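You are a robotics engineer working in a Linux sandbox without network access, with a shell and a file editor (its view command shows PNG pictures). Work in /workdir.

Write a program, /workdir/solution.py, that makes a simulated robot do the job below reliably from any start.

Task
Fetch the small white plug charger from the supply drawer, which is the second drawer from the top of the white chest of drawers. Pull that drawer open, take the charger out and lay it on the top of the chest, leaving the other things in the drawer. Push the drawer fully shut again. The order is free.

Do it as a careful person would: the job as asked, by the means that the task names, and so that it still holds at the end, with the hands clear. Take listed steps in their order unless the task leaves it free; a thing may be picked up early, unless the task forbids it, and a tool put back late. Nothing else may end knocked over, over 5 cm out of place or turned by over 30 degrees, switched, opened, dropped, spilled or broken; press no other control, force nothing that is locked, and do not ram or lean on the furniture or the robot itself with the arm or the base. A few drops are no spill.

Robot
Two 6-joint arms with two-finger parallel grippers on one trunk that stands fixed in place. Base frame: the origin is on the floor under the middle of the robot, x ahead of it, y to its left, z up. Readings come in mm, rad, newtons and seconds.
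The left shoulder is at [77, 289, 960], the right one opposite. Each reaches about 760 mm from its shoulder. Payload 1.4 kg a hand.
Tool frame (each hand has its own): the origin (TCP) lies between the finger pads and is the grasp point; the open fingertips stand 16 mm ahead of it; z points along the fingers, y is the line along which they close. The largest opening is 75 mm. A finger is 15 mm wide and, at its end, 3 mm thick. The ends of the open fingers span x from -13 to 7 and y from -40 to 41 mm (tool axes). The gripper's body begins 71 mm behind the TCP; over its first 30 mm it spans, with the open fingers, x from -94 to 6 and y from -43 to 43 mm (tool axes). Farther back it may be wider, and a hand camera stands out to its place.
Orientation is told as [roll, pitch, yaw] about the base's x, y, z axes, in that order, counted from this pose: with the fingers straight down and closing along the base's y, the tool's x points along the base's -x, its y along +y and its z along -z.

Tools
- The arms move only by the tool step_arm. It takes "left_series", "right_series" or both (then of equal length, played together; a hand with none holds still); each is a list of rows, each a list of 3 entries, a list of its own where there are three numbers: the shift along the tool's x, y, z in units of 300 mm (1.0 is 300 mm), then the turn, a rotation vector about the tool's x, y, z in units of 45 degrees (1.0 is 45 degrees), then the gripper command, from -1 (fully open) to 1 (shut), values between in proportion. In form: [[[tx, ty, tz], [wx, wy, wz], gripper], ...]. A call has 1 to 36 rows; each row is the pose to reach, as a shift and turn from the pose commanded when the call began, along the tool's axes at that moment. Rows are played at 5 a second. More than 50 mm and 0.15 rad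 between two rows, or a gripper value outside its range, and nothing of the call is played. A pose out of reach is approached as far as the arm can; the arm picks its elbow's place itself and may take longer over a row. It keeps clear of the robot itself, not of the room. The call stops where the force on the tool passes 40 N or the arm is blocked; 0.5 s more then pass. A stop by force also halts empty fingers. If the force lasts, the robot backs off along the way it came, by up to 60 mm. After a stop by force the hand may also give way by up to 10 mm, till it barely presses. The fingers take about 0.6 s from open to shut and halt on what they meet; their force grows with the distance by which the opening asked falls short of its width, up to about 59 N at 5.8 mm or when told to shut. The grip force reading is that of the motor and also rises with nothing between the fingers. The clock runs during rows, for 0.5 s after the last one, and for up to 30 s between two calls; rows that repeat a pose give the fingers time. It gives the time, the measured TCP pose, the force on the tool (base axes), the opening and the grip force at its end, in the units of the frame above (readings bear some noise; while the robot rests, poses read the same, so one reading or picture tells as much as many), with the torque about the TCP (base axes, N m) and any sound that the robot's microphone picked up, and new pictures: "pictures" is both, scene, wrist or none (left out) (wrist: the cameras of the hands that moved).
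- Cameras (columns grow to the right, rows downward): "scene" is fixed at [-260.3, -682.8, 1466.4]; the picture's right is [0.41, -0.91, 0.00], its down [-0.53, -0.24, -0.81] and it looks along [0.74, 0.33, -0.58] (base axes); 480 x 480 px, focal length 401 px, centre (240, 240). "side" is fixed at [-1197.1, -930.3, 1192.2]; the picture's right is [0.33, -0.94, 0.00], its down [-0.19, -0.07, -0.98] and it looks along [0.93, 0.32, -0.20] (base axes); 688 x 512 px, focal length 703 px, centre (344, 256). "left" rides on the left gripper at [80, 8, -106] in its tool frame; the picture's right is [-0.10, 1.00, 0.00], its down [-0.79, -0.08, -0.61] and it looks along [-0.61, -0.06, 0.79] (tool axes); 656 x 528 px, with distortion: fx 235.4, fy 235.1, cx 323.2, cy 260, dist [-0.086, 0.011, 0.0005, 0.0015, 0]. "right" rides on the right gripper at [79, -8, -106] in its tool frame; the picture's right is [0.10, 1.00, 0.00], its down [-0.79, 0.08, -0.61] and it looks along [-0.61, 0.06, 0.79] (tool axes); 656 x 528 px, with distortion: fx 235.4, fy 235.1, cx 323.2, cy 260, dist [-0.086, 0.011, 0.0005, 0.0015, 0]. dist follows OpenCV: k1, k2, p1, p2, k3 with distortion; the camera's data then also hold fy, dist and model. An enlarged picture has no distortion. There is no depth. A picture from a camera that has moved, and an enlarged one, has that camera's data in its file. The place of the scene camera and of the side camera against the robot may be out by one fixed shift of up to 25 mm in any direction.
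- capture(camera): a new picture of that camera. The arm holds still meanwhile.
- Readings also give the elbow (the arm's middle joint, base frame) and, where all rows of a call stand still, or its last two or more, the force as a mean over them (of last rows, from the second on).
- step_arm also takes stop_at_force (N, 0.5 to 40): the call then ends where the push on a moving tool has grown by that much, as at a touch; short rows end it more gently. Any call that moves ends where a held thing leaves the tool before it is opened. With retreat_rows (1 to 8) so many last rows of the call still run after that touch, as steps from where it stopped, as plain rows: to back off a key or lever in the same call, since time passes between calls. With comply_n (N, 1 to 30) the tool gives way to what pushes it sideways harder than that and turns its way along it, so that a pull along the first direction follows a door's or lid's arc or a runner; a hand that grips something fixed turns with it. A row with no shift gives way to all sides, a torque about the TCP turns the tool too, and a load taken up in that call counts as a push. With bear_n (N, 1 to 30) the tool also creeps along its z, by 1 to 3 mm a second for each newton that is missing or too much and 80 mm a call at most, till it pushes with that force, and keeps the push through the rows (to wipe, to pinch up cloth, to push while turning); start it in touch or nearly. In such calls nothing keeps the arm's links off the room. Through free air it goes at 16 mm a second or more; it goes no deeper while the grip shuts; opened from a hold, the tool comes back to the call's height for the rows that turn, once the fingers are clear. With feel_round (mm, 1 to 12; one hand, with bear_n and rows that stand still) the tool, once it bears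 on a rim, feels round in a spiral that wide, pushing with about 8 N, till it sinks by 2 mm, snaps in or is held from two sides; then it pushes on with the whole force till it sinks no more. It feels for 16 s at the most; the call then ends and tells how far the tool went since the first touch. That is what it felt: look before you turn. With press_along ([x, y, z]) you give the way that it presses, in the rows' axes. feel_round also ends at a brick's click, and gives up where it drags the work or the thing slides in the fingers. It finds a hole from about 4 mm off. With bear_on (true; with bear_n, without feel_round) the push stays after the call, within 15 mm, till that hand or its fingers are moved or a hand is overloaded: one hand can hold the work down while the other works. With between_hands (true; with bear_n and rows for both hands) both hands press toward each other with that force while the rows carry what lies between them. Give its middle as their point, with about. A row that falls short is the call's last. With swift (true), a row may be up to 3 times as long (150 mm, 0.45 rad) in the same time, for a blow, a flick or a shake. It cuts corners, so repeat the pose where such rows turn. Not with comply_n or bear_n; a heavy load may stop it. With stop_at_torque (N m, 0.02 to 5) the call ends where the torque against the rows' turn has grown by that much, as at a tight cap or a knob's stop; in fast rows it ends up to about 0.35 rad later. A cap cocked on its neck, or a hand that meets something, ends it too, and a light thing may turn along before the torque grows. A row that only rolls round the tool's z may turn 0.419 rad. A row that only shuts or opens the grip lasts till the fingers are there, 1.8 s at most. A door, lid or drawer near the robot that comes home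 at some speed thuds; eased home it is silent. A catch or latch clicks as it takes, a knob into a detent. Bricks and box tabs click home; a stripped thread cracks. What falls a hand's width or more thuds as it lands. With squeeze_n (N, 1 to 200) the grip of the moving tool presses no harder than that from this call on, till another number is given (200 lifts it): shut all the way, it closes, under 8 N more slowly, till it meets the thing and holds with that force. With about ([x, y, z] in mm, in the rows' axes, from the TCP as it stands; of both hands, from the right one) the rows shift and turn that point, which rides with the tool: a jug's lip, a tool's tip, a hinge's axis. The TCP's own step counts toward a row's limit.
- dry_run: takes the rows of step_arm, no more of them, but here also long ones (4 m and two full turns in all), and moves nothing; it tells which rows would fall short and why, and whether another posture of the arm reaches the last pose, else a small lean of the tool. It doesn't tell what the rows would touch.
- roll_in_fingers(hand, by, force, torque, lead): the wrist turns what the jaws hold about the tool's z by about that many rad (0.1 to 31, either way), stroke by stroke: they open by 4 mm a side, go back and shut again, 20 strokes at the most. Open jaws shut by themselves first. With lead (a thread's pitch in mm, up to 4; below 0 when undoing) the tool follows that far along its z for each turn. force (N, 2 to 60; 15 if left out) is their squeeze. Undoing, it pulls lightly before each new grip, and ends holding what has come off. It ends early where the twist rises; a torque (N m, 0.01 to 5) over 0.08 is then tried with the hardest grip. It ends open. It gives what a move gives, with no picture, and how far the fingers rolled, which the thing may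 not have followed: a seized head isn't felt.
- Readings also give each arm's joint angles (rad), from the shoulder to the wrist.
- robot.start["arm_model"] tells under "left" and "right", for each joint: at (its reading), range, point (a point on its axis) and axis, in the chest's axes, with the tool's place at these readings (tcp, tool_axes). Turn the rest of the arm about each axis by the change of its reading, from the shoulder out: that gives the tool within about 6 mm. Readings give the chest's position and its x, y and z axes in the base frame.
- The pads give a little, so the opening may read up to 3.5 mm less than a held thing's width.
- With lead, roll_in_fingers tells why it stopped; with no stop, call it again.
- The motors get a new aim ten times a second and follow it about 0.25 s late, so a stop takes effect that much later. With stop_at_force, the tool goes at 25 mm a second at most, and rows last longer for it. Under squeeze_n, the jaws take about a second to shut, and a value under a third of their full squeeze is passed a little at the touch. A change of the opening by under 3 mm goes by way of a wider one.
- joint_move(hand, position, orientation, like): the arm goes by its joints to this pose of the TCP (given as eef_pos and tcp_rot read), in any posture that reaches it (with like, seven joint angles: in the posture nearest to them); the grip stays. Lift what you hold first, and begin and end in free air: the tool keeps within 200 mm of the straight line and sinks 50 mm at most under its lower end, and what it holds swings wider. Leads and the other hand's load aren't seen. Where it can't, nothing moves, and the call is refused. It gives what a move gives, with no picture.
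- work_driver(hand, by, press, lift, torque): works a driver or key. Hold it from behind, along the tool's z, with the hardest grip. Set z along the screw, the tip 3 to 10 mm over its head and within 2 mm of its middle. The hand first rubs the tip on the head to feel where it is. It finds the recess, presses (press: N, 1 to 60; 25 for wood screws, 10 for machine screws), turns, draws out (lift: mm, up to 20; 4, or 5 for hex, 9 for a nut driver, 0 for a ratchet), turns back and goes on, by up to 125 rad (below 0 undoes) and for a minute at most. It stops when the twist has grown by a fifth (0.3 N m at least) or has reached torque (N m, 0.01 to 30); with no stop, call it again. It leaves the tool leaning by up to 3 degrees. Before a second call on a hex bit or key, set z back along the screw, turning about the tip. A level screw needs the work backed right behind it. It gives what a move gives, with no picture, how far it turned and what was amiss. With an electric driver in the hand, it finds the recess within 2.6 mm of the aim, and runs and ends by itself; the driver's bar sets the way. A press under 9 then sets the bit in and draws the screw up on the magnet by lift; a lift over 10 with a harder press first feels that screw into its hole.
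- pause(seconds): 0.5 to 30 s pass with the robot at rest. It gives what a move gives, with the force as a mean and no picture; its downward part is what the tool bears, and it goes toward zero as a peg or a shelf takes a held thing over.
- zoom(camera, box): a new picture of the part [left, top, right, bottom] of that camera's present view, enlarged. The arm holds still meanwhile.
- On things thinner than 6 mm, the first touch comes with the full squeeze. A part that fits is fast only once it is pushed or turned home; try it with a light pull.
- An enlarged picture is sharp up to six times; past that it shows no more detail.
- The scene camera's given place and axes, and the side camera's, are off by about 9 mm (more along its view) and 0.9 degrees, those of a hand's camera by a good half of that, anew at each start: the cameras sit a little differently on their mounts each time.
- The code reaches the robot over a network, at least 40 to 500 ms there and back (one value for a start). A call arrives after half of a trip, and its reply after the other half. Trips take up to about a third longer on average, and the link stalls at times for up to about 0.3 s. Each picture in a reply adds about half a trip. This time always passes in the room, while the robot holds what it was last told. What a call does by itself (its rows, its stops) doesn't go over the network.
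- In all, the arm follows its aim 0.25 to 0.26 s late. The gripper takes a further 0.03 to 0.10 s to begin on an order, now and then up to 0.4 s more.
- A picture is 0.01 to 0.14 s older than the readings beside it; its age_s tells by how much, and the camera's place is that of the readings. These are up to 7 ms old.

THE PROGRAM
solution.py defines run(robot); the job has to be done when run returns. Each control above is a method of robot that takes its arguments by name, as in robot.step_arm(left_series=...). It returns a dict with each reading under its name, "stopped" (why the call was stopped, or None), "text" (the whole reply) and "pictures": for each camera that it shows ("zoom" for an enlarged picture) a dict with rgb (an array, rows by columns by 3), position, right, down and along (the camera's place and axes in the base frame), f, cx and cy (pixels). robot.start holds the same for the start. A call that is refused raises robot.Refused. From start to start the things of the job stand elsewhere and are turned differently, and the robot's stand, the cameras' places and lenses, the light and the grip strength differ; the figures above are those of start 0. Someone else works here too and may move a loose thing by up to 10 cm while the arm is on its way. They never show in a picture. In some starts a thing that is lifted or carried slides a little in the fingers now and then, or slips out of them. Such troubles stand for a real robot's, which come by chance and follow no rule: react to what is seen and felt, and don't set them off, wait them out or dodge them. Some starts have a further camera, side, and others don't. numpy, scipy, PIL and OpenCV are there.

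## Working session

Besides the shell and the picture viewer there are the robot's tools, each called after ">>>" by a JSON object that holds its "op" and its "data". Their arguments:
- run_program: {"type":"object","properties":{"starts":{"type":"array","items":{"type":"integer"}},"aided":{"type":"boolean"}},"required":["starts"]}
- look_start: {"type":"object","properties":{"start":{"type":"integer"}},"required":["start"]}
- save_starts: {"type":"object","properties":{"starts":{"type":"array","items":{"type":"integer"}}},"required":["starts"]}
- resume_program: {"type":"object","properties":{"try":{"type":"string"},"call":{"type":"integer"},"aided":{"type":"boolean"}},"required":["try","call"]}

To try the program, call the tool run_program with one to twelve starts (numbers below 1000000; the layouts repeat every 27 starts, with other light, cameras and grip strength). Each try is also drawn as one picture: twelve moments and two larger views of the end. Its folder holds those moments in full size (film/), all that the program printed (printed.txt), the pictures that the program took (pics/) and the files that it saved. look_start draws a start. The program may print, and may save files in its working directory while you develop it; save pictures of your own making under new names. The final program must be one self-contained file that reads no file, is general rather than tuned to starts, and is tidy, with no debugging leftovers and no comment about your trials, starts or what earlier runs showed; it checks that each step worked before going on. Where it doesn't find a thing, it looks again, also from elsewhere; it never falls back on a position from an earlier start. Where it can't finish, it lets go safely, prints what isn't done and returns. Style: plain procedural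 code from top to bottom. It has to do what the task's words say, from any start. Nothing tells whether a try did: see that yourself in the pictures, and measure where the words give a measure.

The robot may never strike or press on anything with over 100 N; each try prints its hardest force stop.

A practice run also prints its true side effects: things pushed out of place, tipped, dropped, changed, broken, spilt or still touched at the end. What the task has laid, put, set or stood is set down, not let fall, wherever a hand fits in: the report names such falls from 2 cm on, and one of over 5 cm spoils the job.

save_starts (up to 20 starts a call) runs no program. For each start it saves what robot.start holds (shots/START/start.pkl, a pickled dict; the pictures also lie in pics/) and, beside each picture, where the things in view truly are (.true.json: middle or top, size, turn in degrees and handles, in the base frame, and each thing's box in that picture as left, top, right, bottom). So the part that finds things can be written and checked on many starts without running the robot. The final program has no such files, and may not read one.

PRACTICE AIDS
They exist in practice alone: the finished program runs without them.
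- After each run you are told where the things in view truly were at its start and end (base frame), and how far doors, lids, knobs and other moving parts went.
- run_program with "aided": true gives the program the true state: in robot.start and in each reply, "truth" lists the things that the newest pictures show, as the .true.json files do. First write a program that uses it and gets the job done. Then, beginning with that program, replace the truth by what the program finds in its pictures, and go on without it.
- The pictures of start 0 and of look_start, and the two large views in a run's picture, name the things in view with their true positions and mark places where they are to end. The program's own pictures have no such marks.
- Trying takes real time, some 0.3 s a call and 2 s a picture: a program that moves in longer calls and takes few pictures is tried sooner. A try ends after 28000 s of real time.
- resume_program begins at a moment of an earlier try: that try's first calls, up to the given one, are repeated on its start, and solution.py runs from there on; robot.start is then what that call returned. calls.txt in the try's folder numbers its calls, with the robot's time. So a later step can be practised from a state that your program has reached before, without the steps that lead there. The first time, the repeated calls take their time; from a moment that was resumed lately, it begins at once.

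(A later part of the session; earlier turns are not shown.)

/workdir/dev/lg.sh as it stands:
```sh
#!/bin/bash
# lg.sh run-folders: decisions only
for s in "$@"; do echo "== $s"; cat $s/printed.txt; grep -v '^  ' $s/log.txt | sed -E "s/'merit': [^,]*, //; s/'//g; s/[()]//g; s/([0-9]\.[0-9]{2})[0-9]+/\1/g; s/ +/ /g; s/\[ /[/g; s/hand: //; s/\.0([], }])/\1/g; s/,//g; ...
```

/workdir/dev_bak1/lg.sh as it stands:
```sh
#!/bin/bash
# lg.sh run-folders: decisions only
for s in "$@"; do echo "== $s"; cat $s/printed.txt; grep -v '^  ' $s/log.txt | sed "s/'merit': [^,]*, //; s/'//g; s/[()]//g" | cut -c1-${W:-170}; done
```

```bash
cd /workdir/dev && W=200 X='^knob|^top|^plan|^opening|^slide' ./lg.sh ../runs/022* | head -120
```

```text
== ../runs/022_start100
top right [-25 -25 -25 -25 -25 -25 -25 -25 -25 -150 -150 -105 -97 -101 -133 -150 -150 -150 -150 -150 -133 -125 -25 -25]
plan {left side: 1 around: 0 leans: 0.59 0.75 to: 343}
knob [-2. 0. -3.] 0.98
opening 343 343.0
charger [73.5 -11. 508. ] 1.3 [74.7 -11.6 506.3] 99 12 [76.3 -14.4 505. ] 98 0
pick plan None False
rake {right move: [-60.85 51.16 0]}
again 0.97 [79.5 -8.2 504.1] 98 [76.3 -14.4 505. ] 98 0
touch 1.97 [76.3 -14.4 505. ] 98 0
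raked [15.  32.2 505. ] 95 0
charger [9. 37. 508.] 1.27 [10.6 37.3 506.3] 95 12 [10.7 33.6 505. ] 95 0
pick plan {right grip: [1 3.14 0.73 0 4 5] easy: 0} False
rake {right move: [17.19 64.15 0]}
again 0.97 [12.1 38.7 505.8] 96 [10.7 33.6 505. ] 95 0
touch 0.66 [10.7 33.6 505. ] 95 0
raked [26.  81.7 505. ] 93 0
charger [21. 88. 508.] 1.27 [21.2 85.6 503.5] 89 12 [21.9 82.4 505. ] 90 0
pick plan {right grip: [1 3.14 0.31 0 4 0] easy: 1} False
again 1 [22.  87.8 505.3] 89 [21.9 82.4 505. ] 90 0
again 0.97 [22.4 88.  505.1] 89 [21.9 82.4 505. ] 90 0
gripped 35.5 [22.6 83.1 505. ] 90 0
lay [150. -55. 51.6 24. 27.6] 18 22.09
down at 1.81 True
[150.3 -61.8 834. ] 142 10
charger [152. -63. 835.] 1.27 [150.8 -61.4 831. ] 142 12 [149.  -60.2 832. ] 143 0
plan {left to: 0} [315. 17.9 600. ]
slide felt 2.53 1 1
== ../runs/022_start1018
top right [-25 -25 -25 -25 -25 -25 -25 -25 -25 -150 -150 -105 -101 -105 -141 -150 -150 -150 -150 -150 -129 -125 -25 -25]
plan {left side: 1 around: 0.17 leans: 0.54 0.64 to: 343}
knob [-3. 0. -2.] 0.97
opening 343 343.0
charger [73.5 -11. 508. ] 1.25 [75.1 -12.9 504.6] 98 12 [76.3 -14.4 505. ] 98 0
pick plan None False
rake {right move: [-46.16 22.52 0]}
again 1 [76.7 -9.2 506.7] 98 [76.3 -14.4 505. ] 98 0
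touch 0.62 [76.3 -14.4 505. ] 98 0
raked [27.  -9.8 505. ] 108 0
charger [25.5 -9.5 508. ] 1.3 [27.4 -7.7 507.3] 107 12 [27.  -9.8 505. ] 108 0
pick plan None False
rake {right move: [69.57 56.3 0]}
again 0.97 [25.7 -4.2 507.6] 108 [27.  -9.8 505. ] 108 0
touch 1.08 [27.  -9.8 505. ] 108 0
raked [86.2 38.2 505. ] 107 0
charger [78. 38.5 508. ] 1.27 [78.1 39.3 505.3] 106 12 [79.  38.2 505. ] 106 0
pick plan {right grip: [1 3.14 0.73 0 4 10] easy: 0} False
rake {right move: [-16.68 62.24 0]}
again 0.95 [82.4 42.1 505.3] 106 [79.  38.2 505. ] 106 0
touch -0.54 [79.  38.2 505. ] 106 0
raked [57.8 97.6 505. ] 106 0
charger [57. 100. 508.] 1.3 [58.7 97.8 504.1] 105 12 [57.8 97.6 505. ] 106 0
pick plan {right grip: [1 3.14 0.21 0 4 0] easy: 1} False
again 0.97 [59.6 102.7 505.8] 105 [57.8 97.6 505. ] 106 0
again 1 [59.7 103.8 505.9] 105 [57.8 97.6 505. ] 106 0
gripped 35.4 [59.9 98.3 505. ] 106 0
lay [150. -55. 51.6 24. 27.6] 12 21.22
down at -1.13 True
[156.  -58.9 834. ] 142 12
charger [150.5 -61.5 835. ] 1.23 [151.6 -62.1 828.6] 141 12 [153.9 -56.8 832. ] 142 0
plan {left to: 0} [285. 17.9 600. ]
slide felt 1.38 1 1
== ../runs/022_start127
top right [-25 -25 -25 -25 -25 -25 -25 -25 -25 -150 -150 -105 -97 -97 -125 -150 -150 -150 -150 -150 -125 -25 -25 -25]
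plan {left side: 1 around: 0.17 leans: 0.54 0.64 to: 343}
knob [0. 0. -2.] 0.91
opening 343 343.0
charger [76.5 -6.5 508. ] 1.27 [76.9 -8.7 504.7] 98 12 [76.3 -14.4 505. ] 98 0
pick plan None False
rake {right move: [-60.85 54.1 0]}
again 0.97 [83.3 -8.4 506.8] 98 [76.3 -14.4 505. ] 98 0
touch 2.04 [76.3 -14.4 505. ] 98 0
raked [16.7 32.2 505. ] 97 0
charger [15. 38.5 508. ] 1.27 [15.7 38.3 505.7] 97 12 [11.8 34.4 505. ] 97 0
pick plan {right grip: [1 3.14 0.73 0 4 0] easy: 0} False
rake {right move: [0 84.43 0]}
again 0.95 [17.6 39.6 507.5] 97 [11.8 34.4 505. ] 97 0
touch 1.31 [11.8 34.4 505. ] 97 0
raked [11.6 109.3 505. ] 96 0
charger [12. 115. 508.] 1.23 [13.  112.5 501.6] 94 12 [10.7 110.  505. ] 95 0
pick plan {right grip: [1 3.14 0.21 -0.1 4 0] easy: 1} False
again 0.97 [15.7 115.2 506.1] 94 [10.7 110.  505. ] 95 0
again 0.97 [15.9 116.2 506.6] 95 [10.7 110.  505. ] 95 0
gripped 35.8 [13.6 110.  505. ] 95 0
lay [180. -55. 34.4 30. 34.6] 12 22.57
down at -0.9 True
[179.3 -65.2 836. ] 124 21
charger [180.5 -60. 835. ] 1.27 [182.3 -62.  827.7] 124 12 [175.9 -58.7 832. ] 125 0
plan {left to: 0} [285. 17.9 600. ]
slide felt 2.31 1 1
== ../runs/022_start46
top right [-25 -25 -25 -25 -25 -25 -25 -25 -25 -150 -150 -101 -97 -101 -145 -150 -150 -150 -150 -150 -125 -121 -25 -25]
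plan {left side: 1 around: 0 leans: 0.59 0.75 to: 343}
knob [0. 0. -1.] 0.88
opening 343 343.0
charger [75. -11. 508.] 1.3 [75.8 -9.9 506.5] 98 12 [76.3 -14.4 505. ] 98 0
pick plan None False
rake {right move: [-60.85 52.88 0]}
again 0.97 [75.5 -7.7 505.8] 98 [76.3 -14.4 505. ] 98 0
touch 1.44 [76.3 -14.4 505. ] 98 0
raked [13.7 30.8 505. ] 96 0
charger [6. 35.5 508. ] 1.23 [8.  35.2 504.6] 95 12 [9.5 32.2 505. ] 96 0
pick plan {right grip: [1 3.14 0.73 0 4 5] easy: 0} False
rake {right move: [17.19 64.15 0]}
again 1 [8.7 38.6 507. ] 96 [9.5 32.2 505. ] 96 0
touch -0.36 [9.5 32.2 505. ] 96 0
raked [23.1 81.7 505. ] 93 0
charger [18. 88. 508.] 1.27 [18.2 85.1 502.4] 90 12 [21.2 81.7 505. ] 90 0
pick plan {right grip: [1 3.14 0.31 0 4 0] easy: 1} False
again 0.97 [20.4 88.7 505.5] 90 [21.2 81.7 505. ] 90 0
again 1 [18.7 90.3 505. ] 90 [21.2 81.7 505. ] 90 0
gripped 35.2 [20.  81.7 505. ] 91 0
lay [150. -55. 51.6 24. 27.6] 18 20.38
down at -2.89 True
[151.7 -60.3 833. ] 142 7
charger [147.5 -61.5 835. ] 1.25 [149.1 -62.4 827.4] 142 12 [151.8 -60.2 832. ] 143 0
plan {left to: 0} [315. 17.9 600. ]
slide felt 2.98 1 1
== ../runs/022_start73
top right [-25 -25 -25 -25 -25 -25 -25 -25 -25 -150 -150 -105 -97 -101 -149 -150 -150 -150 -150 -150 -125 -25 -25 -25]
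```

>>> {"op": "run_program", "data": {"starts": [60,65,94,72,74,80,68,42,43,44], "aided": true}}

```text
start 60: the program ran to its end; ended at 249 s after 99 calls; force stops 0; side effects: none; picture: runs/023_start60/film.png
truly, at the start (base frame, mm): second white chest drawer middle [526.0, -314.0, 527.0], slid to 0.0 (shut 0.0, open 343.0); white chest top top [573.0, -361.0, 820.0], turned -135.0 degrees; measuring jug middle [551.0, -325.0, 892.0], turned -115.0 degrees; tea towel middle [327.0, -467.0, 823.0], its own corners [[465.0, -437.0, 821.0], [461.0, -431.0, 823.0], [456.0, -438.0, 824.0], [457.0, -442.0, 825.0]], 27% lying open; top white chest drawer middle [527.0, -315.0, 696.0], slid to 0.0 (shut 0.0, open 343.0)
truly, at the end (base frame, mm): second white chest drawer middle [526.0, -314.0, 527.0], slid to -0.0 (shut 0.0, open 343.0); plug charger middle [591.0, -119.0, 832.0], turned 170.0 degrees; white chest top top [573.0, -361.0, 820.0], turned -135.0 degrees; tea towel middle [327.0, -467.0, 823.0], its own corners [[465.0, -437.0, 821.0], [461.0, -431.0, 823.0], [456.0, -438.0, 824.0], [457.0, -442.0, 825.0]], 27% lying open; measuring jug middle [551.0, -325.0, 892.0], turned -115.0 degrees
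truly, parts that move: second white chest drawer slides from 0 (shut) to 343 (open) mm: 0 at the start, 0 to 343 on the way, -0 at the end; top white chest drawer slides from 0 (shut) to 343 (open) mm: 0 at the start, 0 to 0 on the way, 0 at the end; third white chest drawer slides from 0 (shut) to 343 (open) mm: 0 at the start, 0 to 0 on the way, 0 at the end; bottom white chest drawer slides from 0 (shut) to 343 (open) mm: 0 at the start, 0 to 0 on the way, 0 at the end

start 65: the program ran to its end; ended at 194 s after 83 calls; force stops 0; side effects: none; picture: runs/023_start65/film.png
truly, at the start (base frame, mm): second white chest drawer middle [526.0, -314.0, 527.0], slid to 0.0 (shut 0.0, open 343.0); white chest top top [573.0, -361.0, 820.0], turned -135.0 degrees; measuring jug middle [551.0, -325.0, 892.0], turned -115.0 degrees; tea towel middle [327.0, -467.0, 823.0], its own corners [[465.0, -437.0, 821.0], [461.0, -431.0, 823.0], [456.0, -438.0, 824.0], [457.0, -442.0, 825.0]], 27% lying open; top white chest drawer middle [527.0, -315.0, 696.0], slid to 0.0 (shut 0.0, open 343.0)
truly, at the end (base frame, mm): second white chest drawer middle [526.0, -314.0, 527.0], slid to -0.0 (shut 0.0, open 343.0); plug charger middle [585.0, -145.0, 832.0], turned 5.0 degrees; white chest top top [573.0, -361.0, 820.0], turned -135.0 degrees; tea towel middle [327.0, -467.0, 823.0], its own corners [[465.0, -437.0, 821.0], [461.0, -431.0, 823.0], [456.0, -438.0, 824.0], [457.0, -442.0, 825.0]], 27% lying open; measuring jug middle [551.0, -325.0, 892.0], turned -115.0 degrees; mug middle [410.0, -665.0, 867.0], turned 175.0 degrees; top white chest drawer middle [527.0, -315.0, 696.0], slid to 0.0 (shut 0.0, open 343.0)
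truly, parts that move: second white chest drawer slides from 0 (shut) to 343 (open) mm: 0 at the start, 0 to 343 on the way, -0 at the end; top white chest drawer slides from 0 (shut) to 343 (open) mm: 0 at the start, 0 to 0 on the way, 0 at the end; third white chest drawer slides from 0 (shut) to 343 (open) mm: 0 at the start, 0 to 0 on the way, 0 at the end; bottom white chest drawer slides from 0 (shut) to 343 (open) mm: 0 at the start, 0 to 0 on the way, 0 at the end

start 94: the program ran to its end; ended at 252 s after 109 calls; force stops 0; side effects: none; picture: runs/023_start94/film.png
truly, at the start (base frame, mm): second white chest drawer middle [455.0, -526.0, 527.0], slid to 0.0 (shut 0.0, open 343.0); white chest top top [503.0, -574.0, 820.0], turned -135.0 degrees; measuring jug middle [481.0, -538.0, 892.0], turned -115.0 degrees; tea towel middle [256.0, -680.0, 823.0], its own corners [[394.0, -649.0, 821.0], [390.0, -643.0, 823.0], [385.0, -650.0, 824.0], [386.0, -654.0, 825.0]], 27% lying open; top white chest drawer middle [456.0, -527.0, 696.0], slid to 0.0 (shut 0.0, open 343.0); lid middle [721.0, -297.0, 1030.0], turned -155.0 degrees
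truly, at the end (base frame, mm): second white chest drawer middle [455.0, -526.0, 527.0], slid to -0.0 (shut 0.0, open 343.0); plug charger middle [566.0, -340.0, 832.0], turned -45.0 degrees; white chest top top [503.0, -574.0, 820.0], turned -135.0 degrees; measuring jug middle [481.0, -538.0, 892.0], turned -115.0 degrees; tea towel middle [256.0, -680.0, 823.0], its own corners [[394.0, -649.0, 821.0], [390.0, -643.0, 823.0], [385.0, -650.0, 824.0], [386.0, -654.0, 825.0]], 27% lying open; top white chest drawer middle [456.0, -527.0, 696.0], slid to 0.0 (shut 0.0, open 343.0)
truly, parts that move: second white chest drawer slides from 0 (shut) to 343 (open) mm: 0 at the start, 0 to 343 on the way, -0 at the end; top white chest drawer slides from 0 (shut) to 343 (open) mm: 0 at the start, 0 to 0 on the way, 0 at the end; third white chest drawer slides from 0 (shut) to 343 (open) mm: 0 at the start, 0 to 0 on the way, 0 at the end; bottom white chest drawer slides from 0 (shut) to 343 (open) mm: 0 at the start, 0 to 0 on the way, 0 at the end

start 72: the program ran to its end; ended at 221 s after 82 calls; force stops 0; side effects: none; picture: runs/023_start72/film.png
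truly, at the start (base frame, mm): second white chest drawer middle [526.0, -314.0, 527.0], slid to 0.0 (shut 0.0, open 343.0); white chest top top [573.0, -361.0, 820.0], turned -135.0 degrees; measuring jug middle [551.0, -325.0, 892.0], turned -115.0 degrees; tea towel middle [327.0, -467.0, 823.0], its own corners [[465.0, -437.0, 821.0], [461.0, -431.0, 823.0], [456.0, -438.0, 824.0], [457.0, -442.0, 825.0]], 27% lying open; top white chest drawer middle [527.0, -315.0, 696.0], slid to 0.0 (shut 0.0, open 343.0)
truly, at the end (base frame, mm): second white chest drawer middle [526.0, -314.0, 527.0], slid to -0.0 (shut 0.0, open 343.0); plug charger middle [582.0, -123.0, 832.0], turned 170.0 degrees; white chest top top [573.0, -361.0, 820.0], turned -135.0 degrees; tea towel middle [327.0, -467.0, 823.0], its own corners [[465.0, -437.0, 821.0], [461.0, -431.0, 823.0], [456.0, -438.0, 824.0], [457.0, -442.0, 825.0]], 27% lying open; measuring jug middle [551.0, -325.0, 892.0], turned -115.0 degrees; mug middle [410.0, -665.0, 867.0], turned 175.0 degrees; top white chest drawer middle [527.0, -315.0, 696.0], slid to 0.0 (shut 0.0, open 343.0)
truly, parts that move: second white chest drawer slides from 0 (shut) to 343 (open) mm: 0 at the start, 0 to 343 on the way, -0 at the end; top white chest drawer slides from 0 (shut) to 343 (open) mm: 0 at the start, 0 to 0 on the way, 0 at the end; third white chest drawer slides from 0 (shut) to 343 (open) mm: 0 at the start, 0 to 0 on the way, 0 at the end; bottom white chest drawer slides from 0 (shut) to 343 (open) mm: 0 at the start, 0 to 0 on the way, 0 at the end

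start 74: the program ran to its end; ended at 230 s after 89 calls; force stops 0; side effects: none; picture: runs/023_start74/film.png
truly, at the start (base frame, mm): second white chest drawer middle [491.0, -349.0, 527.0], slid to 0.0 (shut 0.0, open 343.0); white chest top top [538.0, -397.0, 820.0], turned -135.0 degrees; measuring jug middle [516.0, -361.0, 892.0], turned -115.0 degrees; tea towel middle [291.0, -503.0, 823.0], its own corners [[430.0, -472.0, 821.0], [426.0, -467.0, 823.0], [420.0, -474.0, 824.0], [421.0, -477.0, 825.0]], 27% lying open; top white chest drawer middle [491.0, -350.0, 696.0], slid to 0.0 (shut 0.0, open 343.0)
truly, at the end (base frame, mm): second white chest drawer middle [491.0, -349.0, 527.0], slid to -0.0 (shut 0.0, open 343.0); plug charger middle [524.0, -187.0, 832.0], turned -156.0 degrees; white chest top top [538.0, -397.0, 820.0], turned -135.0 degrees; tea towel middle [291.0, -503.0, 823.0], its own corners [[430.0, -472.0, 821.0], [426.0, -467.0, 823.0], [420.0, -474.0, 824.0], [421.0, -477.0, 825.0]], 27% lying open; measuring jug middle [516.0, -361.0, 892.0], turned -115.0 degrees; top white chest drawer middle [491.0, -350.0, 696.0], slid to 0.0 (shut 0.0, open 343.0); mug middle [375.0, -700.0, 867.0], turned 175.0 degrees
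truly, parts that move: second white chest drawer slides from 0 (shut) to 343 (open) mm: 0 at the start, 0 to 343 on the way, -0 at the end; top white chest drawer slides from 0 (shut) to 343 (open) mm: 0 at the start, 0 to 0 on the way, 0 at the end; third white chest drawer slides from 0 (shut) to 343 (open) mm: 0 at the start, 0 to 0 on the way, 0 at the end; bottom white chest drawer slides from 0 (shut) to 343 (open) mm: 0 at the start, 0 to 0 on the way, 0 at the end

start 80: the program ran to its end; ended at 192 s after 82 calls; force stops 0; side effects: none; picture: runs/023_start80/film.png
truly, at the start (base frame, mm): second white chest drawer middle [526.0, -314.0, 527.0], slid to 0.0 (shut 0.0, open 343.0); white chest top top [573.0, -361.0, 820.0], turned -135.0 degrees; measuring jug middle [551.0, -325.0, 892.0], turned -115.0 degrees; tea towel middle [327.0, -467.0, 823.0], its own corners [[465.0, -437.0, 821.0], [461.0, -431.0, 823.0], [456.0, -438.0, 824.0], [457.0, -442.0, 825.0]], 27% lying open; top white chest drawer middle [527.0, -315.0, 696.0], slid to 0.0 (shut 0.0, open 343.0)
truly, at the end (base frame, mm): second white chest drawer middle [526.0, -314.0, 527.0], slid to -0.0 (shut 0.0, open 343.0); plug charger middle [560.0, -145.0, 832.0], turned -173.0 degrees; white chest top top [573.0, -361.0, 820.0], turned -135.0 degrees; tea towel middle [327.0, -467.0, 823.0], its own corners [[465.0, -437.0, 821.0], [461.0, -431.0, 823.0], [456.0, -438.0, 824.0], [457.0, -442.0, 825.0]], 27% lying open; measuring jug middle [551.0, -325.0, 892.0], turned -115.0 degrees; mug middle [410.0, -665.0, 867.0], turned 175.0 degrees; top white chest drawer middle [527.0, -315.0, 696.0], slid to 0.0 (shut 0.0, open 343.0)
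truly, parts that move: second white chest drawer slides from 0 (shut) to 343 (open) mm: 0 at the start, 0 to 343 on the way, -0 at the end; top white chest drawer slides from 0 (shut) to 343 (open) mm: 0 at the start, 0 to 0 on the way, 0 at the end; third white chest drawer slides from 0 (shut) to 343 (open) mm: 0 at the start, 0 to 0 on the way, 0 at the end; bottom white chest drawer slides from 0 (shut) to 343 (open) mm: 0 at the start, 0 to 0 on the way, 0 at the end

start 68: the program ran to its end; ended at 210 s after 88 calls; force stops 0; side effects: none; picture: runs/023_start68/film.png
truly, at the start (base frame, mm): second white chest drawer middle [491.0, -349.0, 527.0], slid to 0.0 (shut 0.0, open 343.0); white chest top top [538.0, -397.0, 820.0], turned -135.0 degrees; measuring jug middle [516.0, -361.0, 892.0], turned -115.0 degrees; tea towel middle [291.0, -503.0, 823.0], its own corners [[430.0, -472.0, 821.0], [426.0, -467.0, 823.0], [420.0, -474.0, 824.0], [421.0, -477.0, 825.0]], 27% lying open; top white chest drawer middle [491.0, -350.0, 696.0], slid to 0.0 (shut 0.0, open 343.0)
truly, at the end (base frame, mm): second white chest drawer middle [491.0, -349.0, 527.0], slid to -0.0 (shut 0.0, open 343.0); plug charger middle [543.0, -165.0, 832.0], turned 42.0 degrees; white chest top top [538.0, -397.0, 820.0], turned -135.0 degrees; tea towel middle [291.0, -503.0, 823.0], its own corners [[430.0, -472.0, 821.0], [426.0, -467.0, 823.0], [420.0, -474.0, 824.0], [421.0, -477.0, 825.0]], 27% lying open; measuring jug middle [516.0, -361.0, 892.0], turned -115.0 degrees; top white chest drawer middle [491.0, -350.0, 696.0], slid to 0.0 (shut 0.0, open 343.0); mug middle [375.0, -700.0, 867.0], turned 175.0 degrees
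truly, parts that move: second white chest drawer slides from 0 (shut) to 343 (open) mm: 0 at the start, 0 to 343 on the way, -0 at the end; top white chest drawer slides from 0 (shut) to 343 (open) mm: 0 at the start, 0 to 0 on the way, 0 at the end; third white chest drawer slides from 0 (shut) to 343 (open) mm: 0 at the start, 0 to 0 on the way, 0 at the end; bottom white chest drawer slides from 0 (shut) to 343 (open) mm: 0 at the start, 0 to 0 on the way, 0 at the end

start 42: the program ran to its end; ended at 272 s after 95 calls; force stops 0; side effects: none; picture: runs/023_start42/film.png
truly, at the start (base frame, mm): second white chest drawer middle [526.0, -385.0, 527.0], slid to 0.0 (shut 0.0, open 343.0); white chest top top [573.0, -432.0, 820.0], turned -135.0 degrees; measuring jug middle [551.0, -396.0, 892.0], turned -115.0 degrees; tea towel middle [327.0, -538.0, 823.0], its own corners [[465.0, -508.0, 821.0], [461.0, -502.0, 823.0], [456.0, -509.0, 824.0], [457.0, -513.0, 825.0]], 27% lying open
truly, at the end (base frame, mm): second white chest drawer middle [526.0, -385.0, 527.0], slid to -0.0 (shut 0.0, open 343.0); plug charger middle [579.0, -201.0, 832.0], turned -156.0 degrees; white chest top top [573.0, -432.0, 820.0], turned -135.0 degrees; tea towel middle [327.0, -538.0, 823.0], its own corners [[465.0, -508.0, 821.0], [461.0, -502.0, 823.0], [456.0, -509.0, 824.0], [457.0, -513.0, 825.0]], 27% lying open; measuring jug middle [551.0, -396.0, 892.0], turned -115.0 degrees; mug middle [410.0, -735.0, 867.0], turned 175.0 degrees
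truly, parts that move: second white chest drawer slides from 0 (shut) to 343 (open) mm: 0 at the start, 0 to 343 on the way, -0 at the end; top white chest drawer slides from 0 (shut) to 343 (open) mm: 0 at the start, 0 to 0 on the way, 0 at the end; third white chest drawer slides from 0 (shut) to 343 (open) mm: 0 at the start, 0 to 0 on the way, 0 at the end; bottom white chest drawer slides from 0 (shut) to 343 (open) mm: 0 at the start, 0 to 0 on the way, 0 at the end

start 43: the program ran to its end; ended at 233 s after 93 calls; force stops 0; side effects: none; picture: runs/023_start43/film.png
truly, at the start (base frame, mm): second white chest drawer middle [561.0, -349.0, 527.0], slid to 0.0 (shut 0.0, open 343.0); white chest top top [609.0, -397.0, 820.0], turned -135.0 degrees; tea towel middle [362.0, -503.0, 823.0], its own corners [[501.0, -472.0, 821.0], [497.0, -467.0, 823.0], [491.0, -473.0, 824.0], [492.0, -477.0, 825.0]], 27% lying open; measuring jug middle [587.0, -361.0, 892.0], turned -115.0 degrees; top white chest drawer middle [562.0, -350.0, 696.0], slid to 0.0 (shut 0.0, open 343.0)
truly, at the end (base frame, mm): second white chest drawer middle [561.0, -349.0, 527.0], slid to -0.0 (shut 0.0, open 343.0); plug charger middle [611.0, -176.0, 832.0], turned -173.0 degrees; white chest top top [609.0, -397.0, 820.0], turned -135.0 degrees; tea towel middle [362.0, -503.0, 823.0], its own corners [[501.0, -472.0, 821.0], [497.0, -467.0, 823.0], [491.0, -473.0, 824.0], [492.0, -477.0, 825.0]], 27% lying open; measuring jug middle [587.0, -361.0, 892.0], turned -115.0 degrees; mug middle [445.0, -700.0, 867.0], turned 175.0 degrees
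truly, parts that move: second white chest drawer slides from 0 (shut) to 343 (open) mm: 0 at the start, 0 to 343 on the way, -0 at the end; top white chest drawer slides from 0 (shut) to 343 (open) mm: 0 at the start, 0 to 0 on the way, 0 at the end; third white chest drawer slides from 0 (shut) to 343 (open) mm: 0 at the start, 0 to 0 on the way, 0 at the end; bottom white chest drawer slides from 0 (shut) to 343 (open) mm: 0 at the start, 0 to 0 on the way, 0 at the end

start 44: the program ran to its end; ended at 169 s after 69 calls; force stops 0; side effects: none; picture: runs/023_start44/film.png
truly, at the start (base frame, mm): second white chest drawer middle [526.0, -314.0, 527.0], slid to 0.0 (shut 0.0, open 343.0); white chest top top [573.0, -361.0, 820.0], turned -135.0 degrees; measuring jug middle [551.0, -325.0, 892.0], turned -115.0 degrees; tea towel middle [327.0, -467.0, 823.0], its own corners [[465.0, -437.0, 821.0], [461.0, -431.0, 823.0], [456.0, -438.0, 824.0], [457.0, -442.0, 825.0]], 27% lying open; top white chest drawer middle [527.0, -315.0, 696.0], slid to 0.0 (shut 0.0, open 343.0)
truly, at the end (base frame, mm): second white chest drawer middle [526.0, -314.0, 527.0], slid to -0.0 (shut 0.0, open 343.0); plug charger middle [540.0, -169.0, 832.0], turned -173.0 degrees; white chest top top [573.0, -361.0, 820.0], turned -135.0 degrees; tea towel middle [327.0, -467.0, 823.0], its own corners [[465.0, -437.0, 821.0], [461.0, -431.0, 823.0], [456.0, -438.0, 824.0], [457.0, -442.0, 825.0]], 27% lying open; measuring jug middle [551.0, -325.0, 892.0], turned -115.0 degrees; mug middle [410.0, -665.0, 867.0], turned 175.0 degrees; top white chest drawer middle [527.0, -315.0, 696.0], slid to 0.0 (shut 0.0, open 343.0)
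truly, parts that move: second white chest drawer slides from 0 (shut) to 343 (open) mm: 0 at the start, 0 to 343 on the way, -0 at the end; top white chest drawer slides from 0 (shut) to 343 (open) mm: 0 at the start, 0 to 0 on the way, 0 at the end; third white chest drawer slides from 0 (shut) to 343 (open) mm: 0 at the start, 0 to 0 on the way, 0 at the end
```

```bash
cd /workdir/dev && python3 t_hist.py '023*' | cut -c1-260; cat t_feas.py; cat t_hist.py
```

```text
023:42 cha(79 189 505 y-88 t0) dn(179 -58 834 y159 t13)
023:43 cha(-41 70 505 y87 t0) dn(167 -66 833 y142 t9)
023:44 cha(-39 104 505 y101 t0) dn(120 -57 833 y142 t5)
023:60 cha(20 3 505 y65 t0) rak(34 57 505 y67 t0) dn(189 -62 832 y125 t0)
023:65 cha(156 3 505 y1 t0) rak(82 40 505 y1 t0) dn(155 -60 841 y-38 t18) cha(153 -62 832 y-40 t0)
023:68 cha(15 44 505 y-75 t0) cha(0 84 505 y-82 t0) aga(39 119 505 y-82 t0) cha(54 131 505 y-82 t0) dn(158 -51 832 y-3 t1)
023:72 cha(93 8 505 y161 t0) rak(89 80 505 y159 t0) dn(180 -61 833 y124 t6)
023:74 cha(40 -1 505 y-177 t0) rak(39 78 505 y-178 t0) dn(150 -59 834 y159 t12)
023:80 cha(86 10 505 y176 t0) rak(86 88 505 y174 t0) dn(153 -59 834 y142 t13)
023:94 cha(155 10 505 y-50 t0) rak(95 66 505 y-50 t0) dn(209 -83 832 y-90 t0)
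from tu import *
d=load('../runs/014_start2/15_zoom.pkl'); job=d['job']; job['on top']=UNSEEN_TOP; job['offsets']={h:np.zeros(6) for h in HANDS}
if __name__=='__main__':
  for L in map(int,sys.argv[1:]):
    job['chest']=true_chest(L); job['opening']=343.; job['gap']=dict.fromkeys(HANDS,75.)
    t=time.time(); tilts={h:layable_tilts(job,h) for h in HANDS}; print('L',L,job['chest'][:2,3],{h:len(v) for h,v in tilts.items()})
    for y in (285,260,55,20,-12):
        row=[]
        for x in (-200,-100,0,100,200,280):
            s=''
            for yaw in (0,45,90,135):
                f={'pose':pose([x,y,505],turn('z',np.radians(yaw))),'level':DRAWER_FLOOR,'neighbours':np.zeros((0,4))}
                p=best_plan(plan_pick(job,h,f,a,tilts[h]) for h in HANDS if len(tilts[h]) for a in (1,0))
                if p and p['easy']: s+=p['hand'][0].upper() if p['grip'][0] else 'E'
                else:
                    r=choose_rake(job,f); s+='~' if r else 'm' if p else '.'
            row.append(s)
        print('%4d'%y,*row)
import sys,re,glob
import numpy as np
for r in sys.argv[1:]:
  for f in sorted(glob.glob(f'../runs/{r}/log.txt')):
    out=[];last=None
    for l in open(f):
        if l.startswith('  '): continue
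        m=re.search(r'\(\(\[([^\]]*)\]\), (-?[\d.]+), (\d+)\)\s*$',l)
        if not m: continue
        p=np.array([float(x) for x in m[1].split(',')])
        if last is None or np.linalg.norm(p-last)>8: out.append('%s(%d %d %d y%d t%s)'%(re.sub(r'\W','',l.split()[0])[:3] if l[0]!='(' else 'dn',*p,float(m[2]),m[3]))
        last=p
    print(f[8:-8].replace('_start',':'),' '.join(out))
```

>>> {"op": "run_program", "data": {"starts": [45,48,49,51,52,53,54,56,57,58,59,61], "aided": true}}

```text
start 45: the program ran to its end; ended at 197 s after 82 calls; force stops 0; side effects: none; picture: runs/024_start45/film.png
truly, at the start (base frame, mm): second white chest drawer middle [526.0, -314.0, 527.0], slid to 0.0 (shut 0.0, open 343.0); white chest top top [573.0, -361.0, 820.0], turned -135.0 degrees; measuring jug middle [551.0, -325.0, 892.0], turned -115.0 degrees; tea towel middle [327.0, -467.0, 823.0], its own corners [[465.0, -437.0, 821.0], [461.0, -431.0, 823.0], [456.0, -438.0, 824.0], [457.0, -442.0, 825.0]], 27% lying open; top white chest drawer middle [527.0, -315.0, 696.0], slid to 0.0 (shut 0.0, open 343.0); long grain rice box middle [778.0, -269.0, 905.0], turned -130.0 degrees
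truly, at the end (base frame, mm): second white chest drawer middle [526.0, -314.0, 527.0], slid to -0.0 (shut 0.0, open 343.0); plug charger middle [549.0, -168.0, 832.0], turned -173.0 degrees; white chest top top [573.0, -361.0, 820.0], turned -135.0 degrees; tea towel middle [327.0, -467.0, 823.0], its own corners [[465.0, -437.0, 821.0], [461.0, -431.0, 823.0], [456.0, -438.0, 824.0], [457.0, -442.0, 825.0]], 27% lying open; measuring jug middle [551.0, -325.0, 892.0], turned -115.0 degrees; mug middle [410.0, -665.0, 867.0], turned 175.0 degrees; top white chest drawer middle [527.0, -315.0, 696.0], slid to 0.0 (shut 0.0, open 343.0)
truly, parts that move: second white chest drawer slides from 0 (shut) to 343 (open) mm: 0 at the start, 0 to 343 on the way, -0 at the end; top white chest drawer slides from 0 (shut) to 343 (open) mm: 0 at the start, 0 to 0 on the way, 0 at the end; third white chest drawer slides from 0 (shut) to 343 (open) mm: 0 at the start, 0 to 0 on the way, 0 at the end; bottom white chest drawer slides from 0 (shut) to 343 (open) mm: 0 at the start, 0 to 0 on the way, 0 at the end

start 48: the program ran to its end; ended at 168 s after 68 calls; force stops 0; side effects: none; picture: runs/024_start48/film.png
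truly, at the start (base frame, mm): second white chest drawer middle [526.0, -314.0, 527.0], slid to 0.0 (shut 0.0, open 343.0); white chest top top [573.0, -361.0, 820.0], turned -135.0 degrees; measuring jug middle [551.0, -325.0, 892.0], turned -115.0 degrees; tea towel middle [327.0, -467.0, 823.0], its own corners [[465.0, -437.0, 821.0], [461.0, -431.0, 823.0], [456.0, -438.0, 824.0], [457.0, -442.0, 825.0]], 27% lying open; top white chest drawer middle [527.0, -315.0, 696.0], slid to 0.0 (shut 0.0, open 343.0)
truly, at the end (base frame, mm): second white chest drawer middle [526.0, -314.0, 527.0], slid to -0.0 (shut 0.0, open 343.0); plug charger middle [540.0, -165.0, 832.0], turned -174.0 degrees; white chest top top [573.0, -361.0, 820.0], turned -135.0 degrees; tea towel middle [327.0, -467.0, 823.0], its own corners [[465.0, -437.0, 821.0], [461.0, -431.0, 823.0], [456.0, -438.0, 824.0], [457.0, -442.0, 825.0]], 27% lying open; measuring jug middle [551.0, -325.0, 892.0], turned -115.0 degrees; mug middle [410.0, -665.0, 867.0], turned 175.0 degrees; top white chest drawer middle [527.0, -315.0, 696.0], slid to 0.0 (shut 0.0, open 343.0)
truly, parts that move: second white chest drawer slides from 0 (shut) to 343 (open) mm: 0 at the start, 0 to 343 on the way, -0 at the end; top white chest drawer slides from 0 (shut) to 343 (open) mm: 0 at the start, 0 to 0 on the way, 0 at the end; third white chest drawer slides from 0 (shut) to 343 (open) mm: 0 at the start, 0 to 0 on the way, 0 at the end

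start 49: the program ran to its end; ended at 205 s after 83 calls; force stops 0; side effects: none; picture: runs/024_start49/film.png
truly, at the start (base frame, mm): second white chest drawer middle [526.0, -314.0, 527.0], slid to 0.0 (shut 0.0, open 343.0); white chest top top [573.0, -361.0, 820.0], turned -135.0 degrees; measuring jug middle [551.0, -325.0, 892.0], turned -115.0 degrees; tea towel middle [327.0, -467.0, 823.0], its own corners [[465.0, -437.0, 821.0], [461.0, -431.0, 823.0], [456.0, -438.0, 824.0], [457.0, -442.0, 825.0]], 27% lying open; top white chest drawer middle [527.0, -315.0, 696.0], slid to 0.0 (shut 0.0, open 343.0)
truly, at the end (base frame, mm): second white chest drawer middle [526.0, -314.0, 527.0], slid to -0.0 (shut 0.0, open 343.0); plug charger middle [562.0, -145.0, 832.0], turned -173.0 degrees; white chest top top [573.0, -361.0, 820.0], turned -135.0 degrees; tea towel middle [327.0, -467.0, 823.0], its own corners [[465.0, -437.0, 821.0], [461.0, -431.0, 823.0], [456.0, -438.0, 824.0], [457.0, -442.0, 825.0]], 27% lying open; measuring jug middle [551.0, -325.0, 892.0], turned -115.0 degrees; mug middle [410.0, -665.0, 867.0], turned 175.0 degrees; top white chest drawer middle [527.0, -315.0, 696.0], slid to 0.0 (shut 0.0, open 343.0)
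truly, parts that move: second white chest drawer slides from 0 (shut) to 343 (open) mm: 0 at the start, 0 to 343 on the way, -0 at the end; top white chest drawer slides from 0 (shut) to 343 (open) mm: 0 at the start, 0 to 0 on the way, 0 at the end; third white chest drawer slides from 0 (shut) to 343 (open) mm: 0 at the start, 0 to 0 on the way, 0 at the end; bottom white chest drawer slides from 0 (shut) to 343 (open) mm: 0 at the start, 0 to 0 on the way, 0 at the end

start 51: the program ran to its end; ended at 180 s after 76 calls; force stops 0; side effects: none; picture: runs/024_start51/film.png
truly, at the start (base frame, mm): second white chest drawer middle [526.0, -314.0, 527.0], slid to 0.0 (shut 0.0, open 343.0); white chest top top [573.0, -361.0, 820.0], turned -135.0 degrees; measuring jug middle [551.0, -325.0, 892.0], turned -115.0 degrees; tea towel middle [327.0, -467.0, 823.0], its own corners [[465.0, -437.0, 821.0], [461.0, -431.0, 823.0], [456.0, -438.0, 824.0], [457.0, -442.0, 825.0]], 27% lying open; top white chest drawer middle [527.0, -315.0, 696.0], slid to 0.0 (shut 0.0, open 343.0)
truly, at the end (base frame, mm): second white chest drawer middle [526.0, -314.0, 527.0], slid to -0.0 (shut 0.0, open 343.0); plug charger middle [582.0, -134.0, 832.0], turned 23.0 degrees; white chest top top [573.0, -361.0, 820.0], turned -135.0 degrees; tea towel middle [327.0, -467.0, 823.0], its own corners [[465.0, -437.0, 821.0], [461.0, -431.0, 823.0], [456.0, -438.0, 824.0], [457.0, -442.0, 825.0]], 27% lying open; measuring jug middle [551.0, -325.0, 892.0], turned -115.0 degrees; mug middle [410.0, -665.0, 867.0], turned 175.0 degrees; top white chest drawer middle [527.0, -315.0, 696.0], slid to 0.0 (shut 0.0, open 343.0)
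truly, parts that move: second white chest drawer slides from 0 (shut) to 343 (open) mm: 0 at the start, 0 to 343 on the way, -0 at the end; top white chest drawer slides from 0 (shut) to 343 (open) mm: 0 at the start, 0 to 0 on the way, 0 at the end; third white chest drawer slides from 0 (shut) to 343 (open) mm: 0 at the start, 0 to 0 on the way, 0 at the end; bottom white chest drawer slides from 0 (shut) to 343 (open) mm: 0 at the start, 0 to 0 on the way, 0 at the end

start 52: the program ran to its end; ended at 199 s after 80 calls; force stops 1, the hardest at 40 N; side effects: none; picture: runs/024_start52/film.png
truly, at the start (base frame, mm): second white chest drawer middle [526.0, -314.0, 527.0], slid to 0.0 (shut 0.0, open 343.0); white chest top top [573.0, -361.0, 820.0], turned -135.0 degrees; measuring jug middle [551.0, -325.0, 892.0], turned -115.0 degrees; tea towel middle [327.0, -467.0, 823.0], its own corners [[465.0, -437.0, 821.0], [461.0, -431.0, 823.0], [456.0, -438.0, 824.0], [457.0, -442.0, 825.0]], 27% lying open; top white chest drawer middle [527.0, -315.0, 696.0], slid to 0.0 (shut 0.0, open 343.0)
truly, at the end (base frame, mm): second white chest drawer middle [526.0, -314.0, 527.0], slid to -0.0 (shut 0.0, open 343.0); plug charger middle [457.0, -246.0, 832.0], turned 134.0 degrees; white chest top top [573.0, -361.0, 820.0], turned -135.0 degrees; tea towel middle [327.0, -467.0, 823.0], its own corners [[465.0, -437.0, 821.0], [461.0, -431.0, 823.0], [456.0, -438.0, 824.0], [457.0, -442.0, 825.0]], 27% lying open; measuring jug middle [551.0, -325.0, 892.0], turned -115.0 degrees; mug middle [410.0, -665.0, 867.0], turned 175.0 degrees; top white chest drawer middle [527.0, -315.0, 696.0], slid to 0.0 (shut 0.0,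 open 343.0)
truly, parts that move: second white chest drawer slides from 0 (shut) to 343 (open) mm: 0 at the start, 0 to 343 on the way, -0 at the end; top white chest drawer slides from 0 (shut) to 343 (open) mm: 0 at the start, 0 to 0 on the way, 0 at the end; third white chest drawer slides from 0 (shut) to 343 (open) mm: 0 at the start, 0 to 0 on the way, 0 at the end

start 53: the program ran to its end; ended at 190 s after 80 calls; force stops 0; side effects: none; picture: runs/024_start53/film.png
truly, at the start (base frame, mm): second white chest drawer middle [526.0, -314.0, 527.0], slid to 0.0 (shut 0.0, open 343.0); white chest top top [573.0, -361.0, 820.0], turned -135.0 degrees; measuring jug middle [551.0, -325.0, 892.0], turned -115.0 degrees; tea towel middle [327.0, -467.0, 823.0], its own corners [[465.0, -437.0, 821.0], [461.0, -431.0, 823.0], [456.0, -438.0, 824.0], [457.0, -442.0, 825.0]], 27% lying open; top white chest drawer middle [527.0, -315.0, 696.0], slid to 0.0 (shut 0.0, open 343.0)
truly, at the end (base frame, mm): second white chest drawer middle [526.0, -314.0, 527.0], slid to -0.0 (shut 0.0, open 343.0); plug charger middle [579.0, -122.0, 832.0], turned 169.0 degrees; white chest top top [573.0, -361.0, 820.0], turned -135.0 degrees; tea towel middle [327.0, -467.0, 823.0], its own corners [[465.0, -437.0, 821.0], [461.0, -431.0, 823.0], [456.0, -438.0, 824.0], [457.0, -442.0, 825.0]], 27% lying open; measuring jug middle [551.0, -325.0, 892.0], turned -115.0 degrees; mug middle [410.0, -665.0, 867.0], turned 175.0 degrees; top white chest drawer middle [527.0, -315.0, 696.0], slid to 0.0 (shut 0.0, open 343.0)
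truly, parts that move: second white chest drawer slides from 0 (shut) to 343 (open) mm: 0 at the start, 0 to 343 on the way, -0 at the end; top white chest drawer slides from 0 (shut) to 343 (open) mm: 0 at the start, 0 to 0 on the way, 0 at the end; third white chest drawer slides from 0 (shut) to 343 (open) mm: 0 at the start, 0 to 0 on the way, 0 at the end; bottom white chest drawer slides from 0 (shut) to 343 (open) mm: 0 at the start, 0 to 0 on the way, 0 at the end

start 54: the program ran to its end; ended at 177 s after 69 calls; force stops 0; side effects: none; picture: runs/024_start54/film.png
truly, at the start (base frame, mm): second white chest drawer middle [526.0, -314.0, 527.0], slid to 0.0 (shut 0.0, open 343.0); white chest top top [573.0, -361.0, 820.0], turned -135.0 degrees; measuring jug middle [551.0, -325.0, 892.0], turned -115.0 degrees; tea towel middle [327.0, -467.0, 823.0], its own corners [[465.0, -437.0, 821.0], [461.0, -431.0, 823.0], [456.0, -438.0, 824.0], [457.0, -442.0, 825.0]], 27% lying open; top white chest drawer middle [527.0, -315.0, 696.0], slid to 0.0 (shut 0.0, open 343.0)
truly, at the end (base frame, mm): second white chest drawer middle [526.0, -314.0, 527.0], slid to -0.0 (shut 0.0, open 343.0); plug charger middle [530.0, -167.0, 832.0], turned -173.0 degrees; white chest top top [573.0, -361.0, 820.0], turned -135.0 degrees; tea towel middle [327.0, -467.0, 823.0], its own corners [[465.0, -437.0, 821.0], [461.0, -431.0, 823.0], [456.0, -438.0, 824.0], [457.0, -442.0, 825.0]], 27% lying open; measuring jug middle [551.0, -325.0, 892.0], turned -115.0 degrees; mug middle [410.0, -665.0, 867.0], turned 175.0 degrees; top white chest drawer middle [527.0, -315.0, 696.0], slid to 0.0 (shut 0.0, open 343.0)
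truly, parts that move: second white chest drawer slides from 0 (shut) to 343 (open) mm: 0 at the start, 0 to 343 on the way, -0 at the end; top white chest drawer slides from 0 (shut) to 343 (open) mm: 0 at the start, 0 to 0 on the way, 0 at the end; third white chest drawer slides from 0 (shut) to 343 (open) mm: 0 at the start, 0 to 0 on the way, 0 at the end

start 56: the program ran to its end; ended at 215 s after 92 calls; force stops 0; side effects: none; picture: runs/024_start56/film.png
truly, at the start (base frame, mm): second white chest drawer middle [561.0, -349.0, 527.0], slid to 0.0 (shut 0.0, open 343.0); white chest top top [609.0, -397.0, 820.0], turned -135.0 degrees; measuring jug middle [587.0, -361.0, 892.0], turned -115.0 degrees; tea towel middle [362.0, -503.0, 823.0], its own corners [[501.0, -472.0, 821.0], [497.0, -467.0, 823.0], [491.0, -474.0, 824.0], [492.0, -477.0, 825.0]], 27% lying open; top white chest drawer middle [562.0, -350.0, 696.0], slid to 0.0 (shut 0.0, open 343.0)
truly, at the end (base frame, mm): second white chest drawer middle [561.0, -349.0, 527.0], slid to -0.0 (shut 0.0, open 343.0); plug charger middle [606.0, -178.0, 832.0], turned 171.0 degrees; white chest top top [609.0, -397.0, 820.0], turned -135.0 degrees; tea towel middle [362.0, -503.0, 823.0], its own corners [[501.0, -472.0, 821.0], [497.0, -467.0, 823.0], [491.0, -474.0, 824.0], [492.0, -477.0, 825.0]], 27% lying open; measuring jug middle [587.0, -361.0, 892.0], turned -115.0 degrees; mug middle [445.0, -700.0, 867.0], turned 175.0 degrees
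truly, parts that move: second white chest drawer slides from 0 (shut) to 343 (open) mm: 0 at the start, 0 to 343 on the way, -0 at the end; top white chest drawer slides from 0 (shut) to 343 (open) mm: 0 at the start, 0 to 0 on the way, 0 at the end; third white chest drawer slides from 0 (shut) to 343 (open) mm: 0 at the start, 0 to 0 on the way, 0 at the end; bottom white chest drawer slides from 0 (shut) to 343 (open) mm: 0 at the start, 0 to 0 on the way, 0 at the end

start 57: the program ran to its end; ended at 184 s after 71 calls; force stops 0; side effects: none; picture: runs/024_start57/film.png
truly, at the start (base frame, mm): second white chest drawer middle [526.0, -314.0, 527.0], slid to 0.0 (shut 0.0, open 343.0); white chest top top [573.0, -361.0, 820.0], turned -135.0 degrees; measuring jug middle [551.0, -325.0, 892.0], turned -115.0 degrees; tea towel middle [327.0, -467.0, 823.0], its own corners [[465.0, -437.0, 821.0], [461.0, -431.0, 823.0], [456.0, -438.0, 824.0], [457.0, -442.0, 825.0]], 27% lying open; top white chest drawer middle [527.0, -315.0, 696.0], slid to 0.0 (shut 0.0, open 343.0)
truly, at the end (base frame, mm): second white chest drawer middle [526.0, -314.0, 527.0], slid to -0.0 (shut 0.0, open 343.0); plug charger middle [534.0, -165.0, 832.0], turned -173.0 degrees; white chest top top [573.0, -361.0, 820.0], turned -135.0 degrees; tea towel middle [327.0, -467.0, 823.0], its own corners [[465.0, -437.0, 821.0], [461.0, -431.0, 823.0], [456.0, -438.0, 824.0], [457.0, -442.0, 825.0]], 27% lying open; measuring jug middle [551.0, -325.0, 892.0], turned -115.0 degrees; mug middle [410.0, -665.0, 867.0], turned 175.0 degrees; top white chest drawer middle [527.0, -315.0, 696.0], slid to 0.0 (shut 0.0, open 343.0)
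truly, parts that move: second white chest drawer slides from 0 (shut) to 343 (open) mm: 0 at the start, 0 to 343 on the way, -0 at the end; top white chest drawer slides from 0 (shut) to 343 (open) mm: 0 at the start, 0 to 0 on the way, 0 at the end; third white chest drawer slides from 0 (shut) to 343 (open) mm: 0 at the start, 0 to 0 on the way, 0 at the end

start 58: the program ran to its end; ended at 225 s after 95 calls; force stops 0; side effects: none; picture: runs/024_start58/film.png
truly, at the start (base frame, mm): second white chest drawer middle [561.0, -349.0, 527.0], slid to 0.0 (shut 0.0, open 343.0); white chest top top [609.0, -397.0, 820.0], turned -135.0 degrees; measuring jug middle [587.0, -361.0, 892.0], turned -115.0 degrees; tea towel middle [362.0, -503.0, 823.0], its own corners [[501.0, -472.0, 821.0], [497.0, -467.0, 823.0], [491.0, -474.0, 824.0], [492.0, -477.0, 825.0]], 27% lying open
truly, at the end (base frame, mm): second white chest drawer middle [561.0, -349.0, 527.0], slid to -0.0 (shut 0.0, open 343.0); plug charger middle [618.0, -181.0, 832.0], turned -12.0 degrees; white chest top top [609.0, -397.0, 820.0], turned -135.0 degrees; tea towel middle [362.0, -503.0, 823.0], its own corners [[501.0, -472.0, 821.0], [497.0, -467.0, 823.0], [491.0, -474.0, 824.0], [492.0, -477.0, 825.0]], 27% lying open; measuring jug middle [587.0, -361.0, 892.0], turned -115.0 degrees; mug middle [445.0, -700.0, 867.0], turned 175.0 degrees
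truly, parts that move: second white chest drawer slides from 0 (shut) to 343 (open) mm: 0 at the start, 0 to 343 on the way, -0 at the end; top white chest drawer slides from 0 (shut) to 343 (open) mm: 0 at the start, 0 to 0 on the way, 0 at the end; third white chest drawer slides from 0 (shut) to 343 (open) mm: 0 at the start, 0 to 0 on the way, 0 at the end; bottom white chest drawer slides from 0 (shut) to 343 (open) mm: 0 at the start, 0 to 0 on the way, 0 at the end

start 59: the program ran to its end; ended at 201 s after 77 calls; force stops 0; side effects: none; picture: runs/024_start59/film.png
truly, at the start (base frame, mm): second white chest drawer middle [526.0, -314.0, 527.0], slid to 0.0 (shut 0.0, open 343.0); white chest top top [573.0, -361.0, 820.0], turned -135.0 degrees; measuring jug middle [551.0, -325.0, 892.0], turned -115.0 degrees; tea towel middle [327.0, -467.0, 823.0], its own corners [[465.0, -437.0, 821.0], [461.0, -431.0, 823.0], [456.0, -438.0, 824.0], [457.0, -442.0, 825.0]], 27% lying open; top white chest drawer middle [527.0, -315.0, 696.0], slid to 0.0 (shut 0.0, open 343.0)
truly, at the end (base frame, mm): second white chest drawer middle [526.0, -314.0, 527.0], slid to -0.0 (shut 0.0, open 343.0); plug charger middle [588.0, -142.0, 832.0], turned -11.0 degrees; white chest top top [573.0, -361.0, 820.0], turned -135.0 degrees; tea towel middle [327.0, -467.0, 823.0], its own corners [[465.0, -437.0, 821.0], [461.0, -431.0, 823.0], [456.0, -438.0, 824.0], [457.0, -442.0, 825.0]], 27% lying open; measuring jug middle [551.0, -325.0, 892.0], turned -115.0 degrees; mug middle [410.0, -665.0, 867.0], turned 175.0 degrees; top white chest drawer middle [527.0, -315.0, 696.0], slid to 0.0 (shut 0.0, open 343.0)
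truly, parts that move: second white chest drawer slides from 0 (shut) to 343 (open) mm: 0 at the start, 0 to 343 on the way, -0 at the end; top white chest drawer slides from 0 (shut) to 343 (open) mm: 0 at the start, 0 to 0 on the way, 0 at the end; third white chest drawer slides from 0 (shut) to 343 (open) mm: 0 at the start, 0 to 0 on the way, 0 at the end

start 61: the program ran to its end; ended at 174 s after 72 calls; force stops 1, the hardest at 40 N; side effects: none; picture: runs/024_start61/film.png
truly, at the start (base frame, mm): second white chest drawer middle [526.0, -314.0, 527.0], slid to 0.0 (shut 0.0, open 343.0); white chest top top [573.0, -361.0, 820.0], turned -135.0 degrees; measuring jug middle [551.0, -325.0, 892.0], turned -115.0 degrees; tea towel middle [327.0, -467.0, 823.0], its own corners [[465.0, -437.0, 821.0], [461.0, -431.0, 823.0], [456.0, -438.0, 824.0], [457.0, -442.0, 825.0]], 27% lying open; top white chest drawer middle [527.0, -315.0, 696.0], slid to 0.0 (shut 0.0, open 343.0)
truly, at the end (base frame, mm): second white chest drawer middle [526.0, -314.0, 527.0], slid to -0.0 (shut 0.0, open 343.0); plug charger middle [456.0, -280.0, 832.0], turned -44.0 degrees; white chest top top [573.0, -361.0, 820.0], turned -135.0 degrees; tea towel middle [327.0, -467.0, 823.0], its own corners [[465.0, -437.0, 821.0], [461.0, -431.0, 823.0], [456.0, -438.0, 824.0], [457.0, -442.0, 825.0]], 27% lying open; measuring jug middle [551.0, -325.0, 892.0], turned -115.0 degrees; mug middle [410.0, -665.0, 867.0], turned 175.0 degrees; top white chest drawer middle [527.0, -315.0, 696.0], slid to 0.0 (shut 0.0, open 343.0)
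truly, parts that move: second white chest drawer slides from 0 (shut) to 343 (open) mm: 0 at the start, 0 to 343 on the way, -0 at the end; top white chest drawer slides from 0 (shut) to 343 (open) mm: 0 at the start, 0 to 0 on the way, 0 at the end; third white chest drawer slides from 0 (shut) to 343 (open) mm: 0 at the start, 0 to 0 on the way, 0 at the end
```

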